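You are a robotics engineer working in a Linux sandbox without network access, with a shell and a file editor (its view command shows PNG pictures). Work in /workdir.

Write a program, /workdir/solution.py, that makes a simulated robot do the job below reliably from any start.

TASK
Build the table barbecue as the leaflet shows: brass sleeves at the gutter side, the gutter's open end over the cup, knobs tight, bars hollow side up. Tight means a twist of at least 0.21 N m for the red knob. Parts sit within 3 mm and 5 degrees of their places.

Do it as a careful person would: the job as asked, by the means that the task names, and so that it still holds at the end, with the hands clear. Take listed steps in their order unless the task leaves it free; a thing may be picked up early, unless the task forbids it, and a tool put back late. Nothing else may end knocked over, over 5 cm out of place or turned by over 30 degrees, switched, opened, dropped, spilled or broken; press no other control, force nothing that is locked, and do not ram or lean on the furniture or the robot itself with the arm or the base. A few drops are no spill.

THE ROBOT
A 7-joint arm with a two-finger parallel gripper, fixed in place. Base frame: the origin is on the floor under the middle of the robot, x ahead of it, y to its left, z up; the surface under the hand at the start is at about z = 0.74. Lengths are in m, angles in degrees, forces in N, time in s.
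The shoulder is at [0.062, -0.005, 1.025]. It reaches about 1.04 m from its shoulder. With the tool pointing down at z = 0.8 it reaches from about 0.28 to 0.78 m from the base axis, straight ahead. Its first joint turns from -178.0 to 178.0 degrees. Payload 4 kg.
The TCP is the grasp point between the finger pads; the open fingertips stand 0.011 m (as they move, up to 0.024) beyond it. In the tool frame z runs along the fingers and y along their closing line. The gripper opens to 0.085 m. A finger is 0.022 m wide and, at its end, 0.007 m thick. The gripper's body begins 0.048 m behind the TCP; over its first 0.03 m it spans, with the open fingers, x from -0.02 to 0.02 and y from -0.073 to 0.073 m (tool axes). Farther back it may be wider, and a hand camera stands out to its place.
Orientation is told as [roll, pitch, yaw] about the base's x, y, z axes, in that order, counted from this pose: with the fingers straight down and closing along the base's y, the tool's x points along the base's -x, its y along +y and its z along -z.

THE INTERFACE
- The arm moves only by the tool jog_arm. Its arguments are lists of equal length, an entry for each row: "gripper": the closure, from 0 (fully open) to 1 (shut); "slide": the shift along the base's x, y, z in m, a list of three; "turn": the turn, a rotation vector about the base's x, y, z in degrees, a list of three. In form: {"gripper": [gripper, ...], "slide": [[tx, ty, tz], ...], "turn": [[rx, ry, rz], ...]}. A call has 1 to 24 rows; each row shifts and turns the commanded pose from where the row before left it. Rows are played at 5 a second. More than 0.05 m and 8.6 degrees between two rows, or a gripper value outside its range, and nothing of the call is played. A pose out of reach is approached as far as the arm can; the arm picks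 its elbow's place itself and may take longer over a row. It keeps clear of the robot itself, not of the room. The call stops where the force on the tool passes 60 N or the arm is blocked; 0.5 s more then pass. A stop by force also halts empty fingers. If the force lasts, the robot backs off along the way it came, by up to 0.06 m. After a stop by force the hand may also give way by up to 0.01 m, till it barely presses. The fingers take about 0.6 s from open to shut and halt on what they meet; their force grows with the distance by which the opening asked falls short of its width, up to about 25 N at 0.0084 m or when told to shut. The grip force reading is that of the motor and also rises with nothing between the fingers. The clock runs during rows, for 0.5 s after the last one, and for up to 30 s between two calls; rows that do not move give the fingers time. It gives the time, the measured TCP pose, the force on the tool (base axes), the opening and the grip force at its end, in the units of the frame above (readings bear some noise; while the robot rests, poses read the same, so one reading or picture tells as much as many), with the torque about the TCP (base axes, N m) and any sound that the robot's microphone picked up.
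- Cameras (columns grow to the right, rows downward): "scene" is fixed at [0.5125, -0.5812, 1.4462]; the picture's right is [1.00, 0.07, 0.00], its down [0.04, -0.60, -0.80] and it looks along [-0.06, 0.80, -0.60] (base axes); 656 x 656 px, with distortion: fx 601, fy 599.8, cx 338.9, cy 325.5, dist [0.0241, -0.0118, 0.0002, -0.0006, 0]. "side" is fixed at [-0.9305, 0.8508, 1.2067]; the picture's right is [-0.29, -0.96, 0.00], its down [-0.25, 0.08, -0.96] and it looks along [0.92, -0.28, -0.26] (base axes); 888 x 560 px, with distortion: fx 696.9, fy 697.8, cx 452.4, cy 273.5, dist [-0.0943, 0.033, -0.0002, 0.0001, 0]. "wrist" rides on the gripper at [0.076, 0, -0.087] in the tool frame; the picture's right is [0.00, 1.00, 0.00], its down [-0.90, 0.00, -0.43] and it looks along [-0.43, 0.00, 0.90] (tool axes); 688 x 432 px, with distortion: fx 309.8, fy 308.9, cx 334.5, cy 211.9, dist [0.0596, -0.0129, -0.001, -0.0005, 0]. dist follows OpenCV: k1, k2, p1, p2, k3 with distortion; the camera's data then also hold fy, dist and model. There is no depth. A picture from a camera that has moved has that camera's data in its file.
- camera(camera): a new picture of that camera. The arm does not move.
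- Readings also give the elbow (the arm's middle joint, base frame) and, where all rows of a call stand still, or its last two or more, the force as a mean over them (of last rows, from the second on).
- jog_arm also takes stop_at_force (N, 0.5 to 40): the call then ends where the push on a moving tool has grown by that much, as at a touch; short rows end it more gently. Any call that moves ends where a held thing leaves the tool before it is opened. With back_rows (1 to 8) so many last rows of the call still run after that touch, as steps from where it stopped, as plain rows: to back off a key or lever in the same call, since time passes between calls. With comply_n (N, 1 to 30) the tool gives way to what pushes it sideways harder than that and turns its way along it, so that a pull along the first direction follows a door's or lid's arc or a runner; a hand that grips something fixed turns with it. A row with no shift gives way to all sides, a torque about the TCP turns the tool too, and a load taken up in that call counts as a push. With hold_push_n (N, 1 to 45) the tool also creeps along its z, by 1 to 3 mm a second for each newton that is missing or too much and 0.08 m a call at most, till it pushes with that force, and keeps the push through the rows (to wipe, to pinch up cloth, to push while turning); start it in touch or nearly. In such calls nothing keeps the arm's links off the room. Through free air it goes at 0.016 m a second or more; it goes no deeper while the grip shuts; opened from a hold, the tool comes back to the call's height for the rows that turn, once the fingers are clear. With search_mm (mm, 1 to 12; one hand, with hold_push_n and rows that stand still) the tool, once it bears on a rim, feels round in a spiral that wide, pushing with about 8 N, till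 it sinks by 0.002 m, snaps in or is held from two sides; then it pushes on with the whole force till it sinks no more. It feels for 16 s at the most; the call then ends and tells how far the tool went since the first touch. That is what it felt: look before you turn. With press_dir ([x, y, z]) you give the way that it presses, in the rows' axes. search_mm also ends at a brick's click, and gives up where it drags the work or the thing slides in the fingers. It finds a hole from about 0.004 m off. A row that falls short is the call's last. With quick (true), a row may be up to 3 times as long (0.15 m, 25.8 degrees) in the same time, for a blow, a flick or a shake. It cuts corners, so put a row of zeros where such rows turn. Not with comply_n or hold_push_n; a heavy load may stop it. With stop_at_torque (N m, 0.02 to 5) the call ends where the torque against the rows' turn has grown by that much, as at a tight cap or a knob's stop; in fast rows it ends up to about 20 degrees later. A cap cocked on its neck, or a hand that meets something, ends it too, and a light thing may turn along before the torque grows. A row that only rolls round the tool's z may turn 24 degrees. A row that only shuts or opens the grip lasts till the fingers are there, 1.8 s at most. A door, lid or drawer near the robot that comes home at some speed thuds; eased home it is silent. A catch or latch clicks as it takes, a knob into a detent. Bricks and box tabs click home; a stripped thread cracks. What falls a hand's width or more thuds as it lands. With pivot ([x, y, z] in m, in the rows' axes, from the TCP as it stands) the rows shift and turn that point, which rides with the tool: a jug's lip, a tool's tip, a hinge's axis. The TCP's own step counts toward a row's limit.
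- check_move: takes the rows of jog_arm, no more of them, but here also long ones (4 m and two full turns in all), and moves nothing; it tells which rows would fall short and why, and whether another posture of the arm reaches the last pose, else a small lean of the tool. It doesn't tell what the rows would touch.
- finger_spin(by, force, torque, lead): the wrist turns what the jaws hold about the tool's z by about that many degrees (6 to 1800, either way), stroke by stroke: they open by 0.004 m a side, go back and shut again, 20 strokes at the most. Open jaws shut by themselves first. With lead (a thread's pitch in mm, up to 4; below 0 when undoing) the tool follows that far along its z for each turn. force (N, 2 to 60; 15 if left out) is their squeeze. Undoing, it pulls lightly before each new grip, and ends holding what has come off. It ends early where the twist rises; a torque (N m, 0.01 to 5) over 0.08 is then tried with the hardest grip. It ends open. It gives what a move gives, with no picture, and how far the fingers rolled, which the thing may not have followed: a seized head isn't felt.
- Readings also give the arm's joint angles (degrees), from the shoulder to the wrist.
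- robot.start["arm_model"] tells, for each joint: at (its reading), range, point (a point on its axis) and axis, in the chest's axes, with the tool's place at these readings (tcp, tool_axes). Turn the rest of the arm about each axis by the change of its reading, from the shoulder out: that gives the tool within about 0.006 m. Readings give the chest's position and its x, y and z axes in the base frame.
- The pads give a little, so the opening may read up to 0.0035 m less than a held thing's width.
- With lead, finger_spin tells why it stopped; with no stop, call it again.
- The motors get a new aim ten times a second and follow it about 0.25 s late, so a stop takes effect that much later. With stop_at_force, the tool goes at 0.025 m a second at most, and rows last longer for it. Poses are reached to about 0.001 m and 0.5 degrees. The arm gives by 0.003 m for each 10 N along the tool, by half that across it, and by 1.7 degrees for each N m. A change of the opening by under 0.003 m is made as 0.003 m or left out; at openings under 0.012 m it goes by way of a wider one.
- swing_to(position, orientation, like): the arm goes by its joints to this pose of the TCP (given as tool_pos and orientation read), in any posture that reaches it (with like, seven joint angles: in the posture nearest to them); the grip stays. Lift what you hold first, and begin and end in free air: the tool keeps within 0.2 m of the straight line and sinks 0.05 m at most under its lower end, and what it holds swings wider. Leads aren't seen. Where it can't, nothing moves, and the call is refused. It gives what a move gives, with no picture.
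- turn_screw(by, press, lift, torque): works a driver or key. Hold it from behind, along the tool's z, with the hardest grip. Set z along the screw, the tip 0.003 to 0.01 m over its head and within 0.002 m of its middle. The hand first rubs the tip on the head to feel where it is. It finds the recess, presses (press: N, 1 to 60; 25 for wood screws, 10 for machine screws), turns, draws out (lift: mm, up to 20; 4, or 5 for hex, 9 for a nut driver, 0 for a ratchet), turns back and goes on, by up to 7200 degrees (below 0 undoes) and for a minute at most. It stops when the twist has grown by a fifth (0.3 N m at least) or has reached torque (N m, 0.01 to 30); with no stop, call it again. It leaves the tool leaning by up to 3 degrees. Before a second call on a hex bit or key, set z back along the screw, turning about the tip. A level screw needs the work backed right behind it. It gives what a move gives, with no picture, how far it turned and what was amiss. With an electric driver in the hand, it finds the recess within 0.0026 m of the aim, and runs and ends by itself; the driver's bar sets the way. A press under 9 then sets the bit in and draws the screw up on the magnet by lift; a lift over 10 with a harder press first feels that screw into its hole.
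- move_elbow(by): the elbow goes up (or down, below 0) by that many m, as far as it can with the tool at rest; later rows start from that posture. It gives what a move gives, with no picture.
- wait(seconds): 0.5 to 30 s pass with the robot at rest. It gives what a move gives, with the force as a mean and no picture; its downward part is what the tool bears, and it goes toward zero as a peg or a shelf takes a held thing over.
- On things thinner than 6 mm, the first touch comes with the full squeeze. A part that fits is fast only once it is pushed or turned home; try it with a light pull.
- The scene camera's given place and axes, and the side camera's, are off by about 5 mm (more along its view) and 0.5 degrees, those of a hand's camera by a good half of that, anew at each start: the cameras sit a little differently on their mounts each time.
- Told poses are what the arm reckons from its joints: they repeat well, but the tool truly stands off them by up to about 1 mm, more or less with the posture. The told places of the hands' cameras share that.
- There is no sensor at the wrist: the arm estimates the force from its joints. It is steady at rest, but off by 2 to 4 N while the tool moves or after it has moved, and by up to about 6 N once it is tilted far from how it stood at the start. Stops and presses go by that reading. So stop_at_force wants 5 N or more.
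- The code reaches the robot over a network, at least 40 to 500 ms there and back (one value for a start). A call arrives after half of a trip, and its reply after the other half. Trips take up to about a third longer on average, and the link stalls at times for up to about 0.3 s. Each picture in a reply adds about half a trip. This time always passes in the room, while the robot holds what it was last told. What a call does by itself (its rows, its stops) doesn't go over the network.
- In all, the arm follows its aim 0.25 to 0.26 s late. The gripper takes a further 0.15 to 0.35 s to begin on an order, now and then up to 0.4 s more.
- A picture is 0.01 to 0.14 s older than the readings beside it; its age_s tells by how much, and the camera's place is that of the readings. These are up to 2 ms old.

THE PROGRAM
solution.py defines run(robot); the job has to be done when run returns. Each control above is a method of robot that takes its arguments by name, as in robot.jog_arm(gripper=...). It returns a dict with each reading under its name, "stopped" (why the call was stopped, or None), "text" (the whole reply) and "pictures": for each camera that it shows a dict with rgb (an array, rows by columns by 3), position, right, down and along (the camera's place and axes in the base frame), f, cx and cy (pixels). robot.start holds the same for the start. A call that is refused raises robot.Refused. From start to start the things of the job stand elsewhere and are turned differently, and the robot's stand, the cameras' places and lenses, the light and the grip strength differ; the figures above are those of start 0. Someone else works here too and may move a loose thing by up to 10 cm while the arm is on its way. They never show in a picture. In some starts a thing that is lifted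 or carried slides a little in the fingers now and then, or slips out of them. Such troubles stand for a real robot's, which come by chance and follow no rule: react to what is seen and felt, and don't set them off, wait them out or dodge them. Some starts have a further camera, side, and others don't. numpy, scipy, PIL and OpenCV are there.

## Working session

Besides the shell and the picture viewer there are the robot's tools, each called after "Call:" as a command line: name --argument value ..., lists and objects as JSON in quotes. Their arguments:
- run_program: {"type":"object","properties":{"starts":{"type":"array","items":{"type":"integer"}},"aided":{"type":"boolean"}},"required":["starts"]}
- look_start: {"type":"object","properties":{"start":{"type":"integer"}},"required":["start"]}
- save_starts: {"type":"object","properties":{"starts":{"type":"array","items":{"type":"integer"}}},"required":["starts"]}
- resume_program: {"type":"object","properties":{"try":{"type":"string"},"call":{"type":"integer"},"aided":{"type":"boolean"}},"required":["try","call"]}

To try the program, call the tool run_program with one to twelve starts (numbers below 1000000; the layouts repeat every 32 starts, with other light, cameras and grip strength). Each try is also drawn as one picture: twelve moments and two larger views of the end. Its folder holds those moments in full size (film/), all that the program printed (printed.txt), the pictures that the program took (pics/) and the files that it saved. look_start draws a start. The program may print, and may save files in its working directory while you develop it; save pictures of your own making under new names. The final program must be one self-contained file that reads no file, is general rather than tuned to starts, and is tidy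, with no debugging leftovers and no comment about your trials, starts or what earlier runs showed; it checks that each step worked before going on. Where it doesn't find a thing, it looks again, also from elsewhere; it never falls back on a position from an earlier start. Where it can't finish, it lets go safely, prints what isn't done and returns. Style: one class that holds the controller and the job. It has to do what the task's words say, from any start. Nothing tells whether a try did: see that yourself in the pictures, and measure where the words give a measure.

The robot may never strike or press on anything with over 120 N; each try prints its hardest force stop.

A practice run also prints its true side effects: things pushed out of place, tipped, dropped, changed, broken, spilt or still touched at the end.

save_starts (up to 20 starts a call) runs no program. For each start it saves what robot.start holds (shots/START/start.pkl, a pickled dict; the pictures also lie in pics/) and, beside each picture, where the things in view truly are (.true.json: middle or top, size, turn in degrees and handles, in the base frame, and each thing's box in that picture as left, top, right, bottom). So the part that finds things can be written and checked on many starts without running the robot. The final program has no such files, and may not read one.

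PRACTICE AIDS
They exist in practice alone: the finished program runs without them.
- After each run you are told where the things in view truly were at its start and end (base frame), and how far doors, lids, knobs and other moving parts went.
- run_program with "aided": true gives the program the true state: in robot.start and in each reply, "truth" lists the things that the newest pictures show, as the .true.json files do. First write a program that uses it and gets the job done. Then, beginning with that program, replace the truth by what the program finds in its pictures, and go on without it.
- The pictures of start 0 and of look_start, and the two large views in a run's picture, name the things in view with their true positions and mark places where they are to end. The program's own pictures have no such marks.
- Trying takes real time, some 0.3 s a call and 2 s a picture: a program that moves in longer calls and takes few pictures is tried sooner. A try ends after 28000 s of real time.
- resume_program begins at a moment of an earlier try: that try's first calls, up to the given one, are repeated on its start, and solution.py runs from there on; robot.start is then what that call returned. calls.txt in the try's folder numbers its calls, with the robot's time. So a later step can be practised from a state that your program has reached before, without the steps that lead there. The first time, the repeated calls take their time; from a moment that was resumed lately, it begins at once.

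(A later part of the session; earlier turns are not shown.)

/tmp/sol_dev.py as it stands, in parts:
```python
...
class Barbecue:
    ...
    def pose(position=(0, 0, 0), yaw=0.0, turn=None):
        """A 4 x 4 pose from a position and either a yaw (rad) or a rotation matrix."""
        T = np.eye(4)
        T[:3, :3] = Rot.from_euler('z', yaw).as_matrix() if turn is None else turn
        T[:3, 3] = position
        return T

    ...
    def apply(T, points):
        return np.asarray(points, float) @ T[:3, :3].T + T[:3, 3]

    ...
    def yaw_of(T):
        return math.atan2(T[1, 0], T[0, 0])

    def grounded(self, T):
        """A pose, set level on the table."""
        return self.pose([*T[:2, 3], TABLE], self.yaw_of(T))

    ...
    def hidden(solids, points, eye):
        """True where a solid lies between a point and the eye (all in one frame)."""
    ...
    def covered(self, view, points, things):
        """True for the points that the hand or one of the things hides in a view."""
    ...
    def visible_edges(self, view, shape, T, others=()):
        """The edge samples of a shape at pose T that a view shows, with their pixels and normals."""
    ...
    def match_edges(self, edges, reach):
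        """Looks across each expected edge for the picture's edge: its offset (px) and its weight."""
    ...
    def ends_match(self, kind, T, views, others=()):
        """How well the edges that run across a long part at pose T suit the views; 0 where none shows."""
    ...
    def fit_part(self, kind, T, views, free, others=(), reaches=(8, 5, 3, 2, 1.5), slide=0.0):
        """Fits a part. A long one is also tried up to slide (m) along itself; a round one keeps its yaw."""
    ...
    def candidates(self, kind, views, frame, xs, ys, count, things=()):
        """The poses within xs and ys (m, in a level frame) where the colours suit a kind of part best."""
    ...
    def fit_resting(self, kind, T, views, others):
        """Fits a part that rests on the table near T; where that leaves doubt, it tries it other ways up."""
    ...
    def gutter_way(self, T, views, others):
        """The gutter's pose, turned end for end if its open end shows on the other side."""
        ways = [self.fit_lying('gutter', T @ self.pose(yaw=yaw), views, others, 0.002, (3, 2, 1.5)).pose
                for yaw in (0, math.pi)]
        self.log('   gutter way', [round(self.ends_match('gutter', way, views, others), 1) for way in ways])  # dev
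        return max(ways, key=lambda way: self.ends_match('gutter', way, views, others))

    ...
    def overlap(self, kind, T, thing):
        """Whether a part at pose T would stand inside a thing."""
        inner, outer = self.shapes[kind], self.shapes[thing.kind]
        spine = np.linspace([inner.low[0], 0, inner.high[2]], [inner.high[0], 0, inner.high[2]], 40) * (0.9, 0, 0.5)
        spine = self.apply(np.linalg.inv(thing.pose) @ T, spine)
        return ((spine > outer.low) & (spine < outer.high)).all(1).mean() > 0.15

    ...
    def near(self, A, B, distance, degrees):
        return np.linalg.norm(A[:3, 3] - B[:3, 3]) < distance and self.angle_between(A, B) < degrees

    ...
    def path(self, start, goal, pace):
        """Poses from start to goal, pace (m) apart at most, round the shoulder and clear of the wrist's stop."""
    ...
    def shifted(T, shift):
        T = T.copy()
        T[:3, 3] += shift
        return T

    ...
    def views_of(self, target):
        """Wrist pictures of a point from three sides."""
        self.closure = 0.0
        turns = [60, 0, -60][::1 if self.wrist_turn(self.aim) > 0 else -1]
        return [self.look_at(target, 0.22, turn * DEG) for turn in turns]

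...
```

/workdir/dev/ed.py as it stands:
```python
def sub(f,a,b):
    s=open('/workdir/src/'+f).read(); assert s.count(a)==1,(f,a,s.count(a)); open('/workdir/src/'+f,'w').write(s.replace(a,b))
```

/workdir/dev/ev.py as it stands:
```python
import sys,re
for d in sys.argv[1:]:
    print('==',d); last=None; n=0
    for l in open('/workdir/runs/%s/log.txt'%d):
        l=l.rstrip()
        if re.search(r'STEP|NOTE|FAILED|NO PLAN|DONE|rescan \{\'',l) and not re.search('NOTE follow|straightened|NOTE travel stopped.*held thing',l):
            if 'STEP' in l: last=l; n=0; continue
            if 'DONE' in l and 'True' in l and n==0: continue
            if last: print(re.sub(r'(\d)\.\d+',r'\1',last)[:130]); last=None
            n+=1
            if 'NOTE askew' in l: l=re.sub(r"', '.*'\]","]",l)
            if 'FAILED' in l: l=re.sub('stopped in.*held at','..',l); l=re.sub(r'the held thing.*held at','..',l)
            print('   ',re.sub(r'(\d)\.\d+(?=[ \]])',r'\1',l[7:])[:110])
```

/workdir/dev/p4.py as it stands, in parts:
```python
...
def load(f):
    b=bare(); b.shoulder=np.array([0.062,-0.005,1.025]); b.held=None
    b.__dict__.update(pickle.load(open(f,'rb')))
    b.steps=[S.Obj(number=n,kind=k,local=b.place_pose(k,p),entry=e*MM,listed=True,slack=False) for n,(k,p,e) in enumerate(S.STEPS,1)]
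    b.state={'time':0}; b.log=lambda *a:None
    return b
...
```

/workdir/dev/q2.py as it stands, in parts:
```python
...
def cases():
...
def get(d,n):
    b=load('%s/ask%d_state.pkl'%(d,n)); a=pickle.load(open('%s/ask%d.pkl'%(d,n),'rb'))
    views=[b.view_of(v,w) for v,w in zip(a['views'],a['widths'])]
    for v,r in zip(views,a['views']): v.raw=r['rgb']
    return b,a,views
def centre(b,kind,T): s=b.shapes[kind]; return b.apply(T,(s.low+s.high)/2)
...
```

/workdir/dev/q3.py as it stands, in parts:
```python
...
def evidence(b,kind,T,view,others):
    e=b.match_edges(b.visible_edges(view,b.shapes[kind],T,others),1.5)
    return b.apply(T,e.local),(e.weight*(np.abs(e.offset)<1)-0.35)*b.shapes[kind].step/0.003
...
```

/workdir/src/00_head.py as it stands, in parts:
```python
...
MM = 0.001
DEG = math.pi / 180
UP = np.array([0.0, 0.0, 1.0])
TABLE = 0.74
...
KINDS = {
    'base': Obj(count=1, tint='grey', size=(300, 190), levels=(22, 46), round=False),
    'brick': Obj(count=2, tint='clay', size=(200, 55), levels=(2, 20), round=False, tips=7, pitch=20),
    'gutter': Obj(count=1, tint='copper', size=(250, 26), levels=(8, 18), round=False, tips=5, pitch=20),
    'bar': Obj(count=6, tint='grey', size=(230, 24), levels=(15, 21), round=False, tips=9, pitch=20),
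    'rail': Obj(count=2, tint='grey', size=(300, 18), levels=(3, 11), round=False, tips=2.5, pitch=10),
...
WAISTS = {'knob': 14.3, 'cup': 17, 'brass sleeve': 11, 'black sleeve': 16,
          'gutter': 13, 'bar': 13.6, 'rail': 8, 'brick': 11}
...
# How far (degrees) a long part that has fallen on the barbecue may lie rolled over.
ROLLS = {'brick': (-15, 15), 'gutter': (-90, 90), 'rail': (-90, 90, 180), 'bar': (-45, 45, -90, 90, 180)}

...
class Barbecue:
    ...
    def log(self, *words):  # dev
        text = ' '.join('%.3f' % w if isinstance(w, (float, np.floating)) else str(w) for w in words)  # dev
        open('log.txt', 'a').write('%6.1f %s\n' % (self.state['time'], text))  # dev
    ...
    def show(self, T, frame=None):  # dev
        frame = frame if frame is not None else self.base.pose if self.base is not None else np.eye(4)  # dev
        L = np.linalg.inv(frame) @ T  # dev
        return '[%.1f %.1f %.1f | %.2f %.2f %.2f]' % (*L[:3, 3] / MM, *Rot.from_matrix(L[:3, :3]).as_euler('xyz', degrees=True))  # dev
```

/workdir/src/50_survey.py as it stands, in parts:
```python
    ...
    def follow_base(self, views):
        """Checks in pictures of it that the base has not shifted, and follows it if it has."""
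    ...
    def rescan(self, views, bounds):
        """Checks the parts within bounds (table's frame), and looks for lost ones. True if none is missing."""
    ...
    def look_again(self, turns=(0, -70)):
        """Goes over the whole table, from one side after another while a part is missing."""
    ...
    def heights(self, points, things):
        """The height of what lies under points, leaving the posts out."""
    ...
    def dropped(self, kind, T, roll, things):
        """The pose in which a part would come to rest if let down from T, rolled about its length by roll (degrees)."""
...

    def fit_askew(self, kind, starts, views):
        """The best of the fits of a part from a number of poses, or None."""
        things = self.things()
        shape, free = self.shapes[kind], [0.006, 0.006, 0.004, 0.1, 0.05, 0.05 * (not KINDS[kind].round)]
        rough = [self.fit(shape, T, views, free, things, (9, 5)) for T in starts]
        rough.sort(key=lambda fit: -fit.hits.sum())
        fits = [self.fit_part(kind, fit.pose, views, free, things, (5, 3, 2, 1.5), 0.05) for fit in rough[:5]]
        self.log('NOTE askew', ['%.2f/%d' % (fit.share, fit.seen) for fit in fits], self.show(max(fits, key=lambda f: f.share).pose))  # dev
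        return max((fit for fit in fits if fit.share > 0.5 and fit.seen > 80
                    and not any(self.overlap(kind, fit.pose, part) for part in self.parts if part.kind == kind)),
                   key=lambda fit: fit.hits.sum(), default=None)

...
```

```bash
cd /workdir; grep -n "STEP gutter" -A14 runs/032_start19/log.txt | sed -n 1,70p | cut -c1-200; grep -h "lifted" runs/031_start97/log.txt | cut -c1-140
```

```text
129: 179.6 STEP gutter [-0.0 -116.0 50.0 | 0.00 0.00 -0.00] pitch 20 roll 0 cost 0.178 from [16.7 -185.1 -0.0 | -0.00 0.00 -2.13]
130- 184.0   recheck 0.795 541 [0.3 -0.4 -0.0 | 0.00 0.00 0.06] 15.590
131- 186.6   recheck 0.043 382 [-0.0 1.0 -0.0 | -0.00 -0.00 -0.37] 0.000
132- 186.6 FAILED 34.300 None held at None
133- 190.1 NOTE truth [[-62, -150, 10, 0]]
134- 201.0 NOTE follow 0.762 [0.2 -0.2 -0.0 | -0.00 0.00 0.06]
135- 201.0 NOTE ask 1 [16.9 -185.6 -0.0 | -0.00 0.00 -2.07]
136- 201.0 NOTE askew ['0.66/1488', '0.57/1605', '0.57/1595', '0.63/1465', '0.58/1386'] [-35.2 -150.0 -0.5 | 3.05 -2.60 -3.01]
137- 201.0    gutter way [np.float64(-14.8), np.float64(-21.1)]
138- 201.0     fallen gutter ['0.73 0.00', '0.73 0.00', '0.31 0.00', '0.54 0.00']
139- 201.0 rescan {}
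140: 201.0 STEP gutter [-0.0 -116.0 50.0 | 0.00 0.00 -0.00] pitch 15 roll 0 cost 0.385 from [-38.3 -150.5 -0.0 | 0.00 -0.00 -3.27]
141- 218.2   recheck 0.678 541 [7.1 -0.0 -0.0 | 0.00 0.00 0.22] -3.721
142- 220.8   recheck 0.785 384 [-0.0 0.5 -0.0 | 0.00 -0.00 -0.23] 0.000
143- 224.6   down -0.267 [0.0 0.1 0.3 | -0.07 0.00 -0.13] [0.1, 1.0, -1.5]
144- 225.9   shut 26.100 30.700 [0.0, 1.0, -1.5]
145- 227.1   lifted None 26.100 [0.6, -0.2, -4.1] [0.12, 0.2, -0.13]
146- 227.1 NOTE drop within 0.060
147- 229.0 NOTE travel the held thing left the tool (test) [ 35.  41. -23.  91.   0.  48.  79.]
148- 229.0 FAILED 32.400 the held thing left the tool (test) held at [-31.0 -150.6 84.0 | 0.10 -0.10 -3.18]
149- 233.2 NOTE truth [[-62, -151, 10, 0]]
150- 243.9 NOTE follow 0.772 [0.1 0.2 -0.0 | -0.00 0.00 0.01]
151- 243.9 NOTE ask 2 [-31.2 -150.4 84.3 | 0.10 -0.10 -3.18]
152- 243.9 NOTE askew ['0.59/1585', '0.57/1594', '0.64/1654', '0.62/1641', '0.43/1493'] [-28.5 -144.0 35.7 | -9.25 1.97 7.37]
153- 243.9 NOTE found askew [-28.5 -144.0 35.7 | -9.25 1.97 7.37]
154- 243.9    gutter way [np.float64(0.2), np.float64(-3.2)]
--
156: 243.9 STEP gutter [-0.0 -116.0 50.0 | 0.00 0.00 -0.00] pitch 20 roll 0 cost 0.184 from [-28.4 -143.9 35.7 | -9.25 1.98 7.43]
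157- 262.9   recheck 0.556 524 [-12.4 0.8 0.0 | 0.00 -0.00 -0.19] 0.906
158- 265.0   recheck 0.417 407 [-0.2 1.1 -0.0 | 0.00 -0.00 0.05] 0.000
159- 272.3   down -0.710 [-0.3 -0.0 0.7 | -0.00 -0.10 -0.12] [-0.3, 0.3, -1.1]
160- 273.6   shut 13.700 0.100 [-0.4, 0.3, -1.1]
161- 273.6 FAILED 13.700 None held at [-40.9 -143.5 35.5 | -9.21 1.77 7.42]
162- 278.0 NOTE truth [[-62, -151, 10, 0]]
163- 289.3 NOTE follow 0.773 [0.0 0.1 -0.0 | -0.00 0.00 0.03]
164- 289.3 NOTE ask 3 [-40.9 -143.5 35.5 | -9.21 1.77 7.42]
165- 289.3 NOTE askew ['0.77/1604', '0.61/1622', '0.73/1624', '0.61/1616', '0.66/1728'] [-61.4 -153.4 0.7 | -8.20 0.98 7.54]
166- 289.3    gutter way [np.float64(11.4), np.float64(-6.3)]
167- 289.3 rescan {}
168: 289.3 STEP gutter [-50.0 -150.0 0.0 | 0.00 0.00 -0.00] pitch 35 roll 0 cost 2.545 from [-63.1 -150.8 -0.0 | 0.00 -0.00 7.66]
169- 309.6   recheck 0.920 474 [0.6 0.4 -0.0 | -0.00 0.00 0.14] 12.387
170- 312.2 FAILED 36.700 None held at None
171- 315.2 NOTE truth []
172- 326.6 NOTE follow 0.734 [0.1 -0.6 -0.0 | -0.00 0.00 0.07]
173- 326.6 NOTE ask 4 [-62.6 -150.4 -0.0 | 0.00 -0.00 7.80]
174- 326.6 NOTE askew ['0.80/1602', '0.72/1605', '0.63/1614', '0.62/1617', '0.58/1618'] [-62.2 -150.7 -2.2 | 1.06 0.02 7.60]
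175- 326.6    gutter way [np.float64(34.9), np.float64(14.4)]
176- 326.6     fallen gutter ['0.77 0.00', '0.77 0.00', '0.56 0.00', '0.67 0.00']
177- 326.6 rescan {}
178: 326.6 STEP gutter [-50.0 -150.0 0.0 | 0.00 0.00 -0.00] pitch 35 roll 0 cost 2.522 from [-63.2 -150.9 -0.0 | 0.00 0.00 7.64]
179- 347.9   recheck 0.935 480 [0.6 0.5 -0.0 | -0.00 0.00 0.18] 15.578
180- 350.6 FAILED 36.700 None held at None
181- 353.6 NOTE truth []
182- 364.9 NOTE follow 0.741 [0.1 -0.5 -0.0 | -0.00 0.00 0.10]
183- 364.9 NOTE ask 5 [-62.6 -150.3 -0.0 | 0.00 0.00 7.82]
184- 364.9 NOTE askew ['0.75/1603', '0.81/1602', '0.61/1659', '0.62/1694', '0.69/1610'] [-62.1 -150.6 -2.5 | 1.14 -0.04 7.60]
185- 364.9    gutter way [np.float64(30.3), np.float64(11.7)]
186- 364.9     fallen gutter ['0.80 0.00', '0.79 0.00', '0.55 0.00', '0.68 0.00']
187- 364.9 rescan {}
188: 364.9 STEP gutter [-50.0 -150.0 0.0 | 0.00 0.00 -0.00] pitch 40 roll 0 cost 2.638 from [-63.2 -150.8 -0.0 | 0.00 0.00 7.59]
189- 385.4   recheck 0.897 451 [0.7 -0.0 -0.0 | -0.00 -0.00 0.22] 15.576
190- 388.0 FAILED 35.500 None held at None
191- 391.0 NOTE truth []
192- 402.5 NOTE follow 0.767 [-0.0 -0.5 -0.0 | -0.00 0.00 0.14]
193- 402.5 NOTE ask 6 [-62.5 -150.7 -0.0 | 0.00 0.00 7.80]
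194- 402.5 NOTE askew ['0.72/1691', '0.60/1574', '0.69/1778', '0.51/1467', '0.61/1779'] [-62.8 -154.0 1.6 | -9.06 0.37 7.62]
195- 402.5    gutter way [np.float64(22.6), np.float64(8.1)]
196- 402.5     fallen gutter ['0.79 0.00', '0.79 0.00', '0.53 0.00', '0.63 0.00']
197- 402.5 rescan {}
198: 402.5 STEP gutter [-50.0 -150.0 0.0 | 0.00 0.00 -0.00] pitch 35 roll 0 cost 2.523 from [-63.2 -151.0 -0.0 | 0.00 0.00 7.64]
 139.8   lifted None 54.800 [0.6, 0.1, -4.7] [-0.05, 0.05, 0.08]
 183.8   lifted None 54.800 [1.1, -0.4, -3.9] [-0.01, 0.21, 0.09]
 229.7   lifted None 34.000 [0.9, 0.1, -0.4] [-0.02, 0.18, 0.11]
 265.9   lifted None 26.000 [1.5, 0.2, -1.1] [-0.01, 0.23, -0.06]
 332.7   lifted None 26.000 [1.4, 0.7, -1.9] [-0.15, 0.24, -0.05]
 379.5   lifted None 20.800 [0.5, -0.1, -1.0] [0.02, 0.16, 0.03]
 417.9   lifted None 20.400 [0.8, -0.3, -1.5] [0.08, 0.12, 0.0]
 457.7   lifted None 19.600 [0.3, -0.2, 0.4] [0.15, -0.03, 0.07]
 498.7   lifted None 20.800 [0.8, 0.3, -0.4] [0.01, 0.04, 0.08]
 539.7   lifted None 18.000 [0.9, 0.9, -2.7] [-0.11, 0.06, 0.08]
 580.5   lifted None 18.000 [0.4, 0.7, -2.0] [-0.09, 0.0, 0.03]
 623.5   lifted None 18.000 [1.3, -0.2, -2.3] [0.07, 0.17, 0.17]
 666.6   lifted None 26.800 [0.9, 0.9, -0.4] [-0.17, 0.15, 0.05]
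 967.7   lifted None 27.600 [0.7, -0.1, -0.2] [0.08, 0.05, -0.03]
1270.7   lifted None 26.000 [0.3, 0.6, -0.8] [-0.05, 0.08, -0.12]
1341.3   lifted None 26.000 [1.9, -1.7, 0.5] [0.21, 0.22, -0.04]
1386.8   lifted None 27.600 [0.8, 0.8, -1.5] [-0.08, 0.07, 0.02]
1695.3   lifted None 28.000 [0.7, -0.6, 0.2] [0.14, 0.1, -0.05]
2003.0   lifted None 24.000 [2.1, 0.4, -1.0] [0.01, 0.39, 0.11]
2038.9   lifted None 24.000 [1.8, 0.6, -1.2] [-0.04, 0.36, 0.03]
2076.4   lifted None 24.000 [1.5, 0.6, -1.6] [-0.02, 0.41, -0.1]
2116.8   lifted None 24.000 [1.6, -0.3, -1.4] [0.11, 0.27, 0.03]
2158.3   lifted None 24.000 [2.4, -0.1, -1.1] [0.04, 0.35, 0.06]
2205.2   lifted None 24.000 [2.1, 0.2, -1.4] [-0.07, 0.4, -0.02]
```

```bash
cd /workdir; python dev/ev.py runs/032_start1[345] runs/032_start17 2>&1 | cut -c1-190 | head -150
```

```text
== runs/032_start13
Traceback (most recent call last):
  File "/workdir/dev/ev.py", line 4, in <module>
    for l in open('/workdir/runs/%s/log.txt'%d):
             ~~~~^^^^^^^^^^^^^^^^^^^^^^^^^^^^^^
FileNotFoundError: [Errno 2] No such file or directory: '/workdir/runs/runs/032_start13/log.txt'
```

```bash
cd /workdir; python dev/ev.py 032_start13 032_start14 032_start15 032_start17 032_start18 2>&1 | grep -v "askew \[\|follow\|ask " | cut -c1-170 | head -130
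```

```text
== 032_start13
  39 STEP brick [0 40 24 | 0 0 -0] pitch 20 roll 0 cost 0 from [239 -174 -0 | 0 -0 89]
    FAILED 63 None held at None
    NOTE truth [[224, -116, 11, 0]]
  76 STEP brick [0 40 24 | 0 0 -0] pitch 20 roll 0 cost 0 from [224 -116 -0 | 0 -0 88]
    NOTE drop within 0.085
    NOTE travel the held thing left the tool (test) [ 60.  57.  40.  55. -16.  68. -62.]
    FAILED 61 .. [43 11 123 | 0 0 16]
    NOTE truth [[88, -17, 59, 0]]
 416 STEP rail [0 80 82 | 6 0 -0] pitch 10 roll 6 cost 3 from [394 -96 -0 | -0 0 88]
    NOTE drop within 0.086
    NOTE travel the held thing left the tool (test) [ 45.  63.  32.  33. -23.  79. -58.]
    FAILED 24 .. [80 65 131 | 5 0 16]
    NOTE truth [[112, 19, 56, 179]]
 451 STEP rail [313 -143 19 | 125 0 60] pitch 0 roll 0 cost 0 from [106 16 58 | -179 -7 18]
 539 STEP rail [313 -143 19 | 125 0 60] pitch 0 roll 0 cost 0 from [325 -144 16 | -180 -0 54]
 601 STEP rail [313 -143 19 | 125 0 60] pitch 0 roll 0 cost 0 from [326 -151 16 | 180 0 59]
 662 STEP rail [313 -143 19 | 125 0 60] pitch 0 roll 0 cost 0 from [326 -151 16 | 180 -0 59]
 730 STEP rail [313 -143 19 | 125 0 60] pitch 0 roll 0 cost 0 from [327 -151 16 | 180 -0 60]
 793 STEP rail [313 -143 19 | 125 0 60] pitch 0 roll 0 cost 0 from [327 -151 16 | 180 -0 60]
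 858 STEP rail [313 -143 19 | 125 0 60] pitch 0 roll 0 cost 0 from [326 -151 16 | -180 -0 60]
 923 STEP rail [313 -143 19 | 125 0 60] pitch 0 roll 0 cost 0 from [327 -152 16 | 180 -0 59]
 985 STEP rail [313 -143 19 | 125 0 60] pitch 0 roll 0 cost 0 from [327 -152 16 | 180 0 59]
1055 STEP rail [313 -143 19 | 125 0 60] pitch 0 roll 0 cost 0 from [327 -151 16 | 180 -0 59]
1121 STEP rail [313 -143 19 | 125 0 60] pitch 0 roll 0 cost 0 from [326 -151 16 | -180 -0 60]
    DONE 8 False [  1.  42. -21.  65.  16.  68.  48.]
== 032_start14
 126 STEP brick [0 -40 24 | 0 0 -0] pitch 20 roll 0 cost 0 from [329 -163 0 | 0 -0 87]
    NOTE drop within 0.132
    NOTE travel the held thing left the tool (test) [ 63.  36.  39.  99.  -9.  38. -46.]
    FAILED 61 .. [100 -50 116 | -0 -0 25]
    NOTE truth [[139, -154, 41, 18]]
    rescan {'brick': 1}
    rescan {'brick': 1}
    rescan {'brick': 1}
    NO PLAN brick
    rescan {'brick': 1}
    rescan {'brick': 1}
    NO PLAN brick
    rescan {'brick': 1}
    rescan {'brick': 1}
    NO PLAN brick
    DONE 1 False [ 23.  52.  40.  40. -33.  83. -54.]
 354 STEP cup [131 -120 9 | 0 0 105] pitch 10 roll 0 cost 0 from [347 67 -0 | 0 -0 0]
    NOTE travel fell short [ 26.  34.  13. 108. -27.  34.  66.]
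    NOTE travel fell short [ 26.  34.  13. 108. -25.  34.  65.]
    FAILED 34 None held at [132 -119 65 | -0 0 105]
    NOTE truth [[204, -98, 17, 0]]
 411 STEP cup [131 -120 9 | 0 0 105] pitch 10 roll 0 cost 0 from [200 -100 0 | 0 0 30]
    NOTE travel fell short [ 27.  34.  15. 108. -27.  34.  66.]
    NOTE travel fell short [ 27.  34.  15. 108. -28.  34.  68.]
    FAILED 33 None held at [132 -120 65 | -0 -0 105]
    NOTE truth [[200, -97, 17, 0]]
 461 STEP cup [131 -120 9 | 0 0 105] pitch 10 roll 0 cost 0 from [200 -100 0 | 0 0 30]
    NOTE travel fell short [ 29.  34.  18. 108. -31.  35.  70.]
    NOTE travel fell short [ 29.  34.  17. 108. -30.  35.  69.]
    FAILED 34 None held at [131 -119 65 | -0 -0 105]
    NOTE truth []
 510 STEP cup [131 -120 9 | 0 0 105] pitch 10 roll 0 cost 0 from [200 -100 0 | 0 0 30]
    NOTE travel fell short [ 30.  34.  20. 108. -33.  36.  72.]
    NOTE travel fell short [ 31.  34.  20. 108. -32.  36.  71.]
    FAILED 33 None held at [131 -119 65 | -0 0 105]
    NOTE truth [[204, -98, 17, 0]]
 561 STEP cup [131 -120 9 | 0 0 105] pitch 10 roll 0 cost 0 from [200 -100 0 | 0 0 30]
    NOTE travel fell short [ 31.  34.  21. 108. -34.  36.  74.]
    NOTE travel fell short [ 32.  34.  22. 109. -35.  36.  74.]
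    FAILED 33 None held at [131 -119 65 | -0 -0 105]
    NOTE truth [[209, -98, 17, 0]]
 608 STEP cup [131 -120 9 | 0 0 105] pitch 10 roll 0 cost 0 from [200 -100 0 | 0 0 15]
    FAILED 85 None held at None
    NOTE truth [[209, -98, 17, 0]]
    rescan {'brick': 1}
    rescan {'brick': 1}
    rescan {'brick': 1}
 679 STEP cup [131 -120 9 | 0 0 105] pitch 10 roll 0 cost 0 from [209 -98 0 | -0 0 15]
    NOTE travel fell short [ 25.  34.  12. 108. -24.  33.  64.]
    NOTE travel fell short [ 24.  34.  11. 108. -24.  34.  63.]
    FAILED 34 None held at [131 -119 65 | -0 0 105]
    NOTE truth [[206, -97, 17, 0]]
 734 STEP cup [131 -120 9 | 0 0 105] pitch 10 roll 0 cost 0 from [200 -100 0 | 0 0 30]
    FAILED 84 None held at None
    NOTE truth [[206, -97, 17, 0]]
    rescan {'brick': 1}
    rescan {'brick': 1}
    rescan {'brick': 1}
 806 STEP cup [131 -120 9 | 0 0 105] pitch 10 roll 0 cost 0 from [205 -97 0 | 0 0 30]
    NOTE travel fell short [ 27.  34.  16. 108. -28.  35.  68.]
    NOTE travel fell short [ 27.  34.  15. 108. -28.  34.  67.]
    FAILED 34 None held at [131 -119 66 | -0 -0 105]
    NOTE truth [[206, -95, 17, 0]]
 862 STEP cup [131 -120 9 | 0 0 105] pitch 10 roll 0 cost 0 from [200 -100 0 | 0 0 30]
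    FAILED 85 None held at None
    NOTE truth [[206, -95, 17, 0]]
    rescan {'brick': 1}
    rescan {'brick': 1}
    rescan {'brick': 1}
 935 STEP cup [131 -120 9 | 0 0 105] pitch 10 roll 0 cost 0 from [206 -95 0 | 0 0 30]
    NOTE travel fell short [ 26.  34.  13. 108. -26.  34.  66.]
    NOTE travel fell short [ 26.  34.  12. 108. -26.  34.  65.]
    FAILED 34 None held at [131 -120 65 | 0 0 105]
    NOTE truth []
 990 STEP cup [131 -120 9 | 0 0 105] pitch 10 roll 0 cost 0 from [200 -100 0 | 0 0 30]
    NOTE travel fell short [ 28.  34.  16. 108. -29.  34.  69.]
    NOTE travel fell short [ 27.  34.  15. 108. -28.  35.  68.]
    FAILED 33 None held at [132 -120 65 | 0 0 105]
    NOTE truth [[200, -97, 17, 0]]
    DONE 2 False [ 42.  26.  26.  92. -13.  62.  69.]
1040 STEP gutter [0 -116 50 | 0 0 -0] pitch 20 roll 0 cost 0 from [-38 -201 0 | -0 0 3]
    FAILED 25 None held at [1 -116 67 | 0 -0 -0]
    NOTE truth [[249, -144, 10, 0]]
1138 STEP gutter [0 -116 50 | 0 0 -0] pitch 20 roll 0 cost 0 from [250 -150 0 | 0 0 90]
    FAILED 25 None held at [-0 -116 66 | 0 0 0]
    NOTE truth [[250, -145, 10, 0]]
1235 STEP gutter [0 -116 50 | 0 0 -0] pitch 20 roll 0 cost 0 from [250 -150 0 | 0 0 90]
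    FAILED 25 None held at [-0 -116 67 | -0 -0 -0]
    NOTE truth [[249, -146, 10, 0]]
1324 STEP gutter [0 -116 50 | 0 0 -0] pitch 20 roll 0 cost 0 from [250 -150 0 | 0 0 90]
    FAILED 25 None held at [1 -116 66 | -0 -0 -0]
    NOTE truth [[250, -146, 10, 0]]
1417 STEP gutter [0 -116 50 | 0 0 -0] pitch 20 roll 0 cost 0 from [250 -150 0 | 0 0 -90]
    FAILED 25 None held at [3 -115 65 | 0 -0 -0]
    NOTE truth [[250, -146, 10, 0]]
1508 STEP gutter [0 -116 50 | 0 0 -0] pitch 20 roll 0 cost 0 from [250 -150 0 | 0 0 -90]
    FAILED 25 None held at [0 -115 65 | 0 -0 0]
    NOTE truth [[249, -146, 10, 0]]
1598 STEP gutter [0 -116 50 | 0 0 -0] pitch 20 roll 0 cost 0 from [250 -150 0 | 0 0 -90]
    FAILED 25 None held at [0 -114 65 | 0 0 -0]
    NOTE truth []
1687 STEP gutter [0 -116 50 | 0 0 -0] pitch 20 roll 0 cost 0 from [250 -150 0 | 0 0 -90]
    FAILED 25 None held at [2 -115 65 | -0 -0 0]
```

```bash
cd /workdir; cat dev/ed.py; cat dev/p4.py; cat > /tmp/e1.py <<'E'
import sys; sys.path.insert(0,'/workdir/dev')
from ed import sub
s=open('/workdir/src/50_survey.py').read()
a=s.index('    def fit_askew('); 
new='''    def evidence(self, kind, T, view, others):
        """The edge samples that a view should show of a thing at pose T, and how much each speaks for it."""
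        shape = self.shapes[kind]
        edges = self.match_edges(self.visible_edges(view, shape, T, others), 1.5)
        return self.apply(T, edges.local), (edges.weight * (np.abs(edges.offset) < 1) - 0.35) * shape.step / 0.003

    def fit_askew(self, kind, groups, views):
        """The pose that best explains the views, fitted from groups of starting poses; or None.

        A pose gains by the part's edges that show, and loses by those of known things that show but should be hidden.
        """
        things, small = self.things(), KINDS[kind].round
        known = [[np.concatenate(values) for values in
                  zip(*[self.evidence(thing.kind, thing.pose, view, [other for other in things if other is not thing])
                        for thing in things])] for view in views]

        def gain(fit):
            return sum(self.evidence(kind, fit.pose, view, things)[1].sum()
                       - scores[self.covered(view, points, [Obj(kind=kind, pose=fit.pose)])].sum()
                       for view, (points, scores) in zip(views, known))

        free, found = [0.006, 0.006, 0.004, 0.1, 0.05, 0.05 * (not small)], [(0.0, None)]
        for starts in groups:
            for rough in sorted((self.fit(self.shapes[kind], T, views, free, things, (9, 5)) for T in starts),
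                                key=gain)[-4:]:
                fit = self.fit_part(kind, rough.pose, views, free, things, (5, 3, 2, 1.5), 0.05)
                merit = gain(fit) + (0 if small else 5 * self.ends_match(kind, fit.pose, views, things) - LONG_PROOF)
                self.log('   askew', merit, fit.share, fit.seen, self.show(fit.pose))  # dev
                if (fit.share > 0.5 and fit.seen > 80
                        and not any(self.overlap(kind, fit.pose, part) for part in self.parts if part.kind == kind)):
                    found.append((merit, fit.pose))
            if max(merit for merit, _ in found) > 2 * LONG_PROOF:
                break
        return max(found, key=lambda entry: entry[0])[1]

    def find_askew(self, kind, last, place, views):
        """The pose of a part that has come to rest near where it last was, or at its place; else None."""
        things, steps = self.things(), np.arange(-4, 5) * 0.01
        if KINDS[kind].round:
            spots = [last @ self.pose([x, y, 0]) for x in steps[1:-1] for y in steps[1:-1]]
        else:
            spots = [last @ self.pose([x, y, 0], yaw * DEG) for x in steps[2::4] for y in steps for yaw in (-7, 0, 7)]
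        over_base = np.linalg.norm((last - self.base.pose)[:2, 3]) < 0.24
        for z in (0.02, 0.04, 0.06) * over_base:
            frame = self.pose([*last[:2, 3], TABLE + z])
            spots += [guess.pose for guess in self.candidates(kind, views, frame, (-0.16, 0.16), (-0.16, 0.16), 3)]
        groups = [[self.dropped(kind, T, roll, things) for T in spots] for roll in (0, *ROLLS.get(kind, ()) * over_base)]
        groups[0] += [self.shifted(place, z * UP) for z in (0, 0.005, 0.01) if self.near(last, place, 0.08, 180)]
        return self.fit_askew(kind, groups, views)

    def search(self, part, last, step):
        """Finds a part again that was last known at a pose. Returns it if it lies askew or on the base."""
        self.parts = [other for other in self.parts if other is not part]
        kind, spot = part.kind, np.array([*last[:2, 3], self.heights(last[None, :3, 3], self.things())[0]])
        views = self.views_of(spot)
        if np.linalg.norm(spot - self.base.pose[:3, 3]) < 0.2:
            self.follow_base(views)
        T, askew = self.find_askew(kind, last, self.base.pose @ step.local, views), False
        if T is not None:
            waist = self.apply(T, WAISTS[kind] * MM * UP)
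            askew = waist[2] > TABLE + (WAISTS[kind] + 4) * MM
            if askew: self.log('NOTE found askew', self.show(T))  # dev
            if not askew:
                T = self.fit_resting(kind, self.grounded(self.pose(waist, self.yaw_of(T))), views, self.things()).pose
            part.pose = self.gutter_way(T, views, self.things()) if kind == 'gutter' and T[2, 2] > 0.5 else T
            self.parts.append(part)
        middle = self.apply(np.linalg.inv(self.table.pose), spot)[:2]
        if not self.rescan(views, np.clip([middle - 0.13, middle + 0.13], *self.table.bounds)):
            self.look_again()
        return part if askew else None

'''
open('/workdir/src/50_survey.py','w').write(s[:a]+new)
sub('00_head.py',"ROLLS = {'brick': (-15, 15), 'gutter': (-90, 90), 'rail': (-90, 90, 180), 'bar': (-45, 45, -90, 90, 180)}",
"ROLLS = {'brick': (-15, 15), 'gutter': (-45, 45, -90, 90), 'rail': (-45, 45, -90, 90, 180),\n         'bar': (-45, 45, -90, 90, 180)}\nLONG_PROOF = 280")
E
python /tmp/e1.py
cat > dev/q5.py <<'E'
from q2 import *
import math
C=pickle.load(open('/tmp/cases.pkl','rb'))
for i in map(int,sys.argv[1:]):
    d,n,t=C[i]; b,a,views=get(d,n); kind=a['kind']; t0=time.time(); L=[]
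    b.log=lambda *w: L.append(w)
    T=b.find_askew(kind,a['last'],a['place'],views)
    m=sorted([round(w[1]) for w in L if 'askew' in w[0]])[::-1][:3]
    print(i,kind,'tilt',t['tilt'],'%.0fs'%(time.time()-t0),m,None if T is None else 'err %.0f tilt %.0f'%(np.linalg.norm(centre(b,kind,T)-t['centre'])*1000,math.acos(T[2,2])/DEG),flush=True)
E
python dev/mk.py dev/x15.py; cd dev; export OMP_NUM_THREADS=1; (python q5.py 0 2 4 6 8 10 12 14 16 18 20 22 24 26 > /tmp/a.txt 2>&1 &) ; timeout 570 python q5.py 1 3 5 7 9 11 15 17 19 21 23 25 27; cat /tmp/a.txt
```

```text
def sub(f,a,b):
    s=open('/workdir/src/'+f).read(); assert s.count(a)==1,(f,a,s.count(a)); open('/workdir/src/'+f,'w').write(s.replace(a,b))
from vis import *
import pickle, time, sys
def load(f):
    b=bare(); b.shoulder=np.array([0.062,-0.005,1.025]); b.held=None
    b.__dict__.update(pickle.load(open(f,'rb')))
    b.steps=[S.Obj(number=n,kind=k,local=b.place_pose(k,p),entry=e*MM,listed=True,slack=False) for n,(k,p,e) in enumerate(S.STEPS,1)]
    b.state={'time':0}; b.log=lambda *a:None
    return b
if __name__=='__main__':
    b=load('/workdir/runs/023_start11/state7.pkl')
    for p in b.parts:
        if p.kind=='black sleeve' and not p.place: print(b.show(p.pose), b.tilt_of(p.kind,p.pose), np.linalg.norm((p.pose[:3,3]-b.shoulder)[:2]))
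    for i in range(4):
        t=time.time(); q=b.choose(b.steps[7]); print('%.1fs'%(time.time()-t), q and (q.cost, q.grip is None, getattr(q,'pitch',0), getattr(q,'tilt',None), q.grip is not None and (q.width,q.step.listed)))
        if not q: break
        if q.grip is None: q.part.pose=q.end
        elif q.step.listed: break
        else: q.part.pose=b.base.pose@q.goal
        print(b.show(q.part.pose))
Traceback (most recent call last):
  File "/workdir/dev/q5.py", line 7, in <module>
    T=b.find_askew(kind,a['last'],a['place'],views)
  File "/tmp/sol_dev.py", line 1124, in find_askew
    for z in (0.02, 0.04, 0.06) * over_base:
             ~~~~~~~~~~~~~~~~~~~^~~~~~~~~~~
TypeError: can't multiply sequence by non-int of type 'numpy.bool'Traceback (most recent call last):
  File "/workdir/dev/q5.py", line 7, in <module>
    T=b.find_askew(kind,a['last'],a['place'],views)
  File "/tmp/sol_dev.py", line 1124, in find_askew
    for z in (0.02, 0.04, 0.06) * over_base:
             ~~~~~~~~~~~~~~~~~~~^~~~~~~~~~~
TypeError: can't multiply sequence by non-int of type 'numpy.bool'
```

```bash
cd /workdir; cat > /tmp/e1.py <<'E'
import sys; sys.path.insert(0,'/workdir/dev')
from ed import sub
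sub('50_survey.py','''        over_base = np.linalg.norm((last - self.base.pose)[:2, 3]) < 0.24
        for z in (0.02, 0.04, 0.06) * over_base:
            frame = self.pose([*last[:2, 3], TABLE + z])
            spots += [guess.pose for guess in self.candidates(kind, views, frame, (-0.16, 0.16), (-0.16, 0.16), 3)]
        groups = [[self.dropped(kind, T, roll, things) for T in spots] for roll in (0, *ROLLS.get(kind, ()) * over_base)]
''','''        rolls = [0]
        if np.linalg.norm((last - self.base.pose)[:2, 3]) < 0.24:
            rolls += ROLLS.get(kind, ())
            for z in (0.02, 0.04, 0.06):
                frame = self.pose([*last[:2, 3], TABLE + z])
                spots += [guess.pose for guess in self.candidates(kind, views, frame, (-0.16, 0.16), (-0.16, 0.16), 3)]
        groups = [[self.dropped(kind, T, roll, things) for T in spots] for roll in rolls]
''')
E
python /tmp/e1.py; python dev/mk.py dev/x15.py; cat dev/mk.py; head -20 dev/vis.py; cd dev; export OMP_NUM_THREADS=1; (python q5.py 0 2 4 6 8 10 12 14 16 18 20 22 24 26 > /tmp/a.txt 2>&1 &) ; (python q5.py 1 3 5 7 9 11 15 17 19 21 23 25 27 > /tmp/b.txt 2>&1 &); sleep 100; cat /tmp/a.txt /tmp/b.txt
```

```text
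import sys; sys.path.insert(0,'/workdir/dev')
import build
open('/workdir/solution.py','w').write(build.source(98)+'\n'+open('/workdir/dev/resume.py').read()+open(sys.argv[1]).read())
import sys; sys.path.insert(0,'/workdir/dev')
from geo import *
from mont import mont
import build
S=build.module(); MM=1e-3; DEG=np.pi/180
def bare():
    b=S.Barbecue.__new__(S.Barbecue); b.hands={}; b.wood={}; b.base=b.leaflet=b.table=None; b.parts=[]; b.log=lambda *w: print(*['%.2f'%x if isinstance(x,(float,np.floating)) else x for x in w]); b.mount_error=np.eye(4)
    c,s=0.90255,0.43058
    b.mount=b.pose([0.0756,0.0005,-0.0865],turn=np.array([[0,1,0],[-c,0,-s],[-s,0,c]]).T)
    b.make_shapes(); return b
def wv(b,path,width=0.085): 
    v=b.view_of(load(path),width if 'wrist' in path else None); v.path=path; return v
def draw(b,v,items,scale=2,crop=None,others=(),rot=True):
    im=cv2.resize(cv2.imread(v.path),None,fx=scale,fy=scale,interpolation=cv2.INTER_CUBIC)
    im=(255*(im/255.)**0.8).astype(np.uint8)
    for shape,T in items:
        e=b.match_edges(b.visible_edges(v,shape,T,others),1.5)
        for uv,w,o in zip(e.uv,e.weight,e.offset):
            col=(0,255,0) if w>0.3 and abs(o)<1 else (255,0,255)
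            cv2.circle(im,tuple(np.round(((uv+.5)*scale-.5)*16).astype(int).tolist()),14,col,-1,cv2.LINE_AA,4)
0 brick tilt 0 6s [30, 30, 28] err 2 tilt 1
2 rail tilt 179 78s [451, 449, 449] err 1 tilt 179
4 brick tilt 18 11s [734, 695, -76] err 1 tilt 18
1 brick tilt 0 11s [635, 634, 634] err 1 tilt 1
3 rail tilt 180 11s [-369, -374, -374] None
5 brick tilt 6 10s [663, 662, 661] err 1 tilt 5
```

```bash
cd /workdir; python dev/ev.py 032_start15 032_start17 032_start18 032_start19 032_start22 032_start27 2>&1 | grep -v "askew \[\|follow\|ask \|rescan" | awk '!(/STEP gutter \[-50/)' | cut -c1-150 | uniq | head -170
```

```text
== 032_start15
  71 STEP brick [-0 40 24 | 0 0 180] pitch 15 roll 0 cost 1 from [244 -165 -0 | 0 0 86]
    NOTE drop within 0.082
    NOTE travel the held thing left the tool (test) [ 32.  59. -22.  44.   4.  76.  80.]
    FAILED 61 .. [26 16 115 | 0 0 169]
    NOTE truth [[63, -12, 50, 6]]
 495 STEP rail [-0 -80 72 | 0 0 180] pitch 25 roll 0 cost 0 from [529 -28 -0 | 0 0 76]
    NOTE drop within 0.051
    NOTE travel the held thing left the tool (test) [ 31.  47.  -7.  70. -21.  67. 105.]
    FAILED 24 .. [13 -71 118 | -0 0 176]
    NOTE truth [[51, -46, 55, 0]]
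 666 STEP bar [-20 0 79 | 0 -3 90] pitch 20 roll 0 cost 0 from [-319 -184 -0 | 0 -0 90]
    NOTE drop within 0.112
    NOTE travel the held thing left the tool (test) [ 70.  39.  19.  85. -12.  36.  -4.]
    FAILED 30 .. [-85 -22 124 | -0 -2 90]
    NOTE truth [[-122, -40, 97, 5]]
 777 STEP bar [20 -0 79 | 0 -3 90] pitch 20 roll 0 cost 0 from [-415 -109 -0 | -0 0 88]
    NOTE drop within 0.175
    NOTE travel the held thing left the tool (test) [ 69.  40.  15.  76.  -5.  43. -12.]
    FAILED 30 .. [-111 -0 148 | 0 -2 89]
    NOTE truth [[-122, -40, 97, 5], [-164, -6, 45, 18]]
 917 STEP bar [60 -0 79 | 0 -3 90] pitch 20 roll 0 cost 0 from [-485 -100 -0 | -0 0 96]
    NO PLAN bar
    DONE 19 False [ 78.  30. -13.  84.  13.  34. -10.]
== 032_start17
 185 STEP gutter [-0 -116 50 | 0 0 0] pitch 20 roll 0 cost 0 from [-40 -193 -0 | -0 0 4]
    NOTE drop within 0.049
    NOTE travel the held thing left the tool (test) [ -1.  58. -51.  74.  23.  67.  92.]
    FAILED 32 .. [-6 -129 82 | 0 0 1]
    NOTE truth [[-28, -168, 10, 0]]
 535 STEP rail [0 -80 72 | 0 0 0] pitch 10 roll 0 cost 0 from [250 -275 0 | 0 0 0]
    NOTE drop within 0.023
    NOTE travel the held thing left the tool (test) [ 42.  45.   4.  70.   8.  64. -87.]
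    FAILED 24 .. [-0 -79 118 | -0 -0 0]
    NOTE truth [[32, -89, 64, 41]]
 570 STEP rail [350 -263 19 | 125 0 180] pitch 0 roll 0 cost 0 from [-18 -113 89 | -179 0 -0]
    FAILED 6 None held at [-18 -115 90 | -179 0 -0]
    NOTE truth [[32, -89, 64, 41]]
 632 STEP rail [350 -263 19 | 125 0 180] pitch 0 roll 0 cost 0 from [37 -114 90 | -177 -1 -0]
    FAILED 6 None held at [37 -117 90 | -177 -2 -0]
    NOTE truth [[32, -89, 64, 41]]
 693 STEP rail [350 -263 19 | 125 0 180] pitch 0 roll 0 cost 0 from [34 -116 81 | -174 3 -1]
    FAILED 5 None held at [26 -119 81 | -174 3 -0]
    NOTE truth [[32, -89, 64, 41]]
 755 STEP rail [350 -263 19 | 125 0 180] pitch 0 roll 0 cost 0 from [34 -117 79 | -175 1 -0]
    FAILED 6 None held at [30 -118 79 | -175 1 -0]
    NOTE truth [[32, -89, 64, 41]]
 815 STEP rail [350 -263 19 | 125 0 180] pitch 0 roll 0 cost 0 from [33 -116 81 | -174 4 -1]
    FAILED 5 None held at [43 -119 79 | -174 5 -0]
    NOTE truth [[32, -89, 64, 41]]
 878 STEP rail [350 -263 19 | 125 0 180] pitch 0 roll 0 cost 0 from [46 -117 80 | -175 3 -0]
    FAILED 5 None held at [49 -119 80 | -175 3 -0]
    NOTE truth [[32, -89, 64, 41]]
 940 STEP rail [350 -263 19 | 125 0 180] pitch 0 roll 0 cost 0 from [37 -116 80 | -174 3 -0]
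    FAILED 5 None held at [39 -119 79 | -174 4 0]
    NOTE truth [[32, -89, 64, 41]]
1003 STEP rail [350 -263 19 | 125 0 180] pitch 0 roll 0 cost 0 from [37 -117 79 | -173 2 -0]
    FAILED 6 None held at [35 -118 79 | -173 2 0]
    NOTE truth [[32, -89, 64, 41]]
1065 STEP rail [350 -263 19 | 125 0 180] pitch 0 roll 0 cost 0 from [35 -117 81 | -175 2 -0]
    FAILED 5 None held at [37 -118 80 | -175 2 0]
    NOTE truth [[32, -89, 64, 41]]
1127 STEP rail [350 -263 19 | 125 0 180] pitch 0 roll 0 cost 0 from [46 -116 81 | -175 3 -0]
    FAILED 5 None held at [48 -118 80 | -175 3 -0]
    NOTE truth [[32, -89, 64, 41]]
    DONE 9 False [ 11.  36. -32.  78.  21.  65.  44.]
== 032_start18
  44 STEP brick [0 40 24 | 0 0 0] pitch 15 roll 0 cost 1 from [242 -167 -0 | 0 -0 87]
    NOTE drop within 0.030
    NOTE travel the held thing left the tool (test) [ 61.  70.  41.  32. -23.  84. -86.]
    FAILED 61 .. [0 39 67 | -0 -0 0]
    NOTE truth [[19, 26, 40, 0]]
 463 STEP rail [0 80 82 | 6 0 0] pitch 10 roll 6 cost 3 from [429 -91 0 | 0 -0 96]
    NOTE drop within 0.104
    NOTE travel the held thing left the tool (test) [ 46.  62.  15.  31.  -6.  79. -71.]
    FAILED 24 .. [66 72 131 | 5 0 13]
    NOTE truth [[130, 39, 52, 176]]
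 504 STEP rail [338 -143 20 | 125 -0 60] pitch 15 roll 0 cost 0 from [130 38 59 | 178 4 11]
 597 STEP rail [361 -125 19 | 125 0 90] pitch 0 roll 0 cost 0 from [352 -152 16 | 180 0 60]
 664 STEP rail [361 -125 19 | 125 0 90] pitch 0 roll 0 cost 0 from [377 -124 16 | 180 -0 90]
 734 STEP rail [361 -125 19 | 125 0 90] pitch 0 roll 0 cost 0 from [377 -124 16 | 180 0 89]
 810 STEP rail [361 -125 19 | 125 0 90] pitch 0 roll 0 cost 0 from [377 -124 16 | 180 -0 89]
 878 STEP rail [361 -125 19 | 125 0 90] pitch 0 roll 0 cost 0 from [377 -124 16 | 180 0 90]
 948 STEP rail [361 -125 19 | 125 0 90] pitch 0 roll 0 cost 0 from [378 -124 16 | 180 -0 90]
1027 STEP rail [361 -125 19 | 125 0 90] pitch 0 roll 0 cost 0 from [377 -124 16 | 180 0 90]
1098 STEP rail [361 -125 19 | 125 0 90] pitch 0 roll 0 cost 0 from [377 -124 16 | 180 -0 90]
1169 STEP rail [361 -125 19 | 125 0 90] pitch 0 roll 0 cost 0 from [378 -124 16 | 180 -0 90]
1246 STEP rail [361 -125 19 | 125 0 90] pitch 0 roll 0 cost 0 from [377 -124 16 | 180 0 90]
    DONE 8 False [ 16.  41.  17.  64. -13.  68. -49.]
== 032_start19
 179 STEP gutter [-0 -116 50 | 0 0 -0] pitch 20 roll 0 cost 0 from [16 -185 -0 | -0 0 -2]
    FAILED 34 None held at None
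    NOTE truth [[-62, -150, 10, 0]]
 201 STEP gutter [-0 -116 50 | 0 0 -0] pitch 15 roll 0 cost 0 from [-38 -150 -0 | 0 -0 -3]
    NOTE drop within 0.060
    NOTE travel the held thing left the tool (test) [ 35.  41. -23.  91.   0.  48.  79.]
    FAILED 32 .. [-31 -150 84 | 0 -0 -3]
    NOTE truth [[-62, -151, 10, 0]]
 243 STEP gutter [-0 -116 50 | 0 0 -0] pitch 20 roll 0 cost 0 from [-28 -143 35 | -9 1 7]
    FAILED 13 None held at [-40 -143 35 | -9 1 7]
    NOTE truth [[-62, -151, 10, 0]]
    FAILED 36 None held at None
    NOTE truth []
    FAILED 36 None held at None
    NOTE truth []
    FAILED 35 None held at None
    NOTE truth []
    FAILED 39 None held at None
    NOTE truth []
    FAILED 36 None held at None
    NOTE truth []
    FAILED 35 None held at None
    NOTE truth []
    FAILED 36 None held at None
    NOTE truth []
    FAILED 35 None held at None
    NOTE truth []
    FAILED 35 None held at None
    NOTE truth []
    DONE 3 False [ 34.  36. -43.  82.  27.  67. -78.]
 806 STEP rail [0 80 82 | -6 0 180] pitch 10 roll 6 cost 3 from [407 -98 -0 | 0 0 89]
    NOTE drop within 0.117
    NOTE travel the held thing left the tool (test) [41. 61. -1. 34. -8. 78. 78.]
    FAILED 25 .. [87 65 131 | -4 -0 163]
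    NOTE truth [[120, 57, 56, 0]]
 845 STEP rail [223 -150 0 | 0 0 29] pitch 25 roll 0 cost 5 from [120 59 48 | -5 -0 154]
    FAILED 8 None held at [117 56 49 | 5 -0 -26]
    NOTE truth []
 896 STEP rail [0 80 82 | -6 0 180] pitch 10 roll 6 cost 3 from [511 -160 -0 | 0 0 70]
    NO PLAN rail
    DONE 9 False [89. 33.  1. 78. -0. 36.  0.]
== 032_start22
  89 STEP brick [0 40 24 | 0 0 0] pitch 20 roll 0 cost 0 from [241 -174 -0 | -0 0 89]
    FAILED 63 None held at None
    NOTE truth [[220, -97, 11, 0]]
 137 STEP brick [0 40 24 | 0 0 0] pitch 20 roll 0 cost 0 from [220 -96 -0 | 0 0 88]
    NOTE drop within 0.063
    NOTE travel the held thing left the tool (test) [ 54.  57.  19.  48.   4.  72. -78.]
    FAILED 61 .. [29 22 124 | 0 -0 12]
    NOTE truth [[72, -3, 50, 8]]
 649 STEP rail [0 -80 72 | 0 0 0] pitch 25 roll 0 cost 0 from [474 -49 -0 | -0 0 80]
    NOTE drop within 0.136
    NOTE travel the held thing left the tool (test) [ 66.  56.  54.  77. -28.  49. -41.]
    FAILED 24 .. [116 -34 92 | 0 0 22]
    NOTE truth [[123, -33, 56, 0]]
 806 STEP bar [-60 0 79 | 0 -3 90] pitch 15 roll 0 cost 0 from [-268 -171 -0 | 0 -0 90]
    NOTE drop within 0.112
    NOTE travel the held thing left the tool (test) [ 38.  40. -23.  84.  24.  43. -24.]
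    FAILED 30 .. [-113 -42 122 | 0 -2 90]
    NOTE truth [[-220, -56, 11, 0]]
 851 STEP bar [-175 -150 0 | 0 0 150] pitch 5 roll 0 cost 2 from [-110 -3 93 | 9 -3 90]
    FAILED 12 None held at [-113 -3 91 | 9 -3 90]
    NOTE truth [[-220, -56, 11, 0]]
1095 STEP bar [60 0 79 | 0 -3 90] pitch 20 roll 0 cost 0 from [-464 -158 -0 | -0 0 91]
    NOTE drop within 0.110
    NOTE travel the held thing left the tool (test) [ 19.  46. -39.  81.  41.  43. -23.]
    FAILED 30 .. [-8 5 123 | -0 -2 90]
    NOTE truth [[-220, -56, 11, 0], [-62, 6, 113, 4]]
1150 STEP bar [60 0 79 | 0 -3 90] pitch 20 roll 0 cost 0 from [-61 5 101 | -0 -3 90]
    NO PLAN bar
    DONE 19 False [ 50.  37. -52.  84.  44.  49. -32.]
== 032_start27
 243 STEP gutter [0 -116 50 | 0 0 0] pitch 20 roll 0 cost 0 from [-3 -214 -0 | -0 0 -2]
    NOTE drop within 0.011
    NOTE travel the held thing left the tool (test) [ 77.  49.  54.  96. -24.  50. -66.]
    FAILED 32 .. [1 -115 76 | -0 -0 -0]
    NOTE truth [[0, -119, 64, 16]]
 519 STEP rail [-0 80 82 | 0 0 0] pitch 10 roll 0 cost 0 from [393 -126 -0 | -0 -0 90]
    NOTE drop within 0.123
    NOTE travel the held thing left the tool (test) [ 29.  60. -20.  39.  27.  80. -75.]
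```

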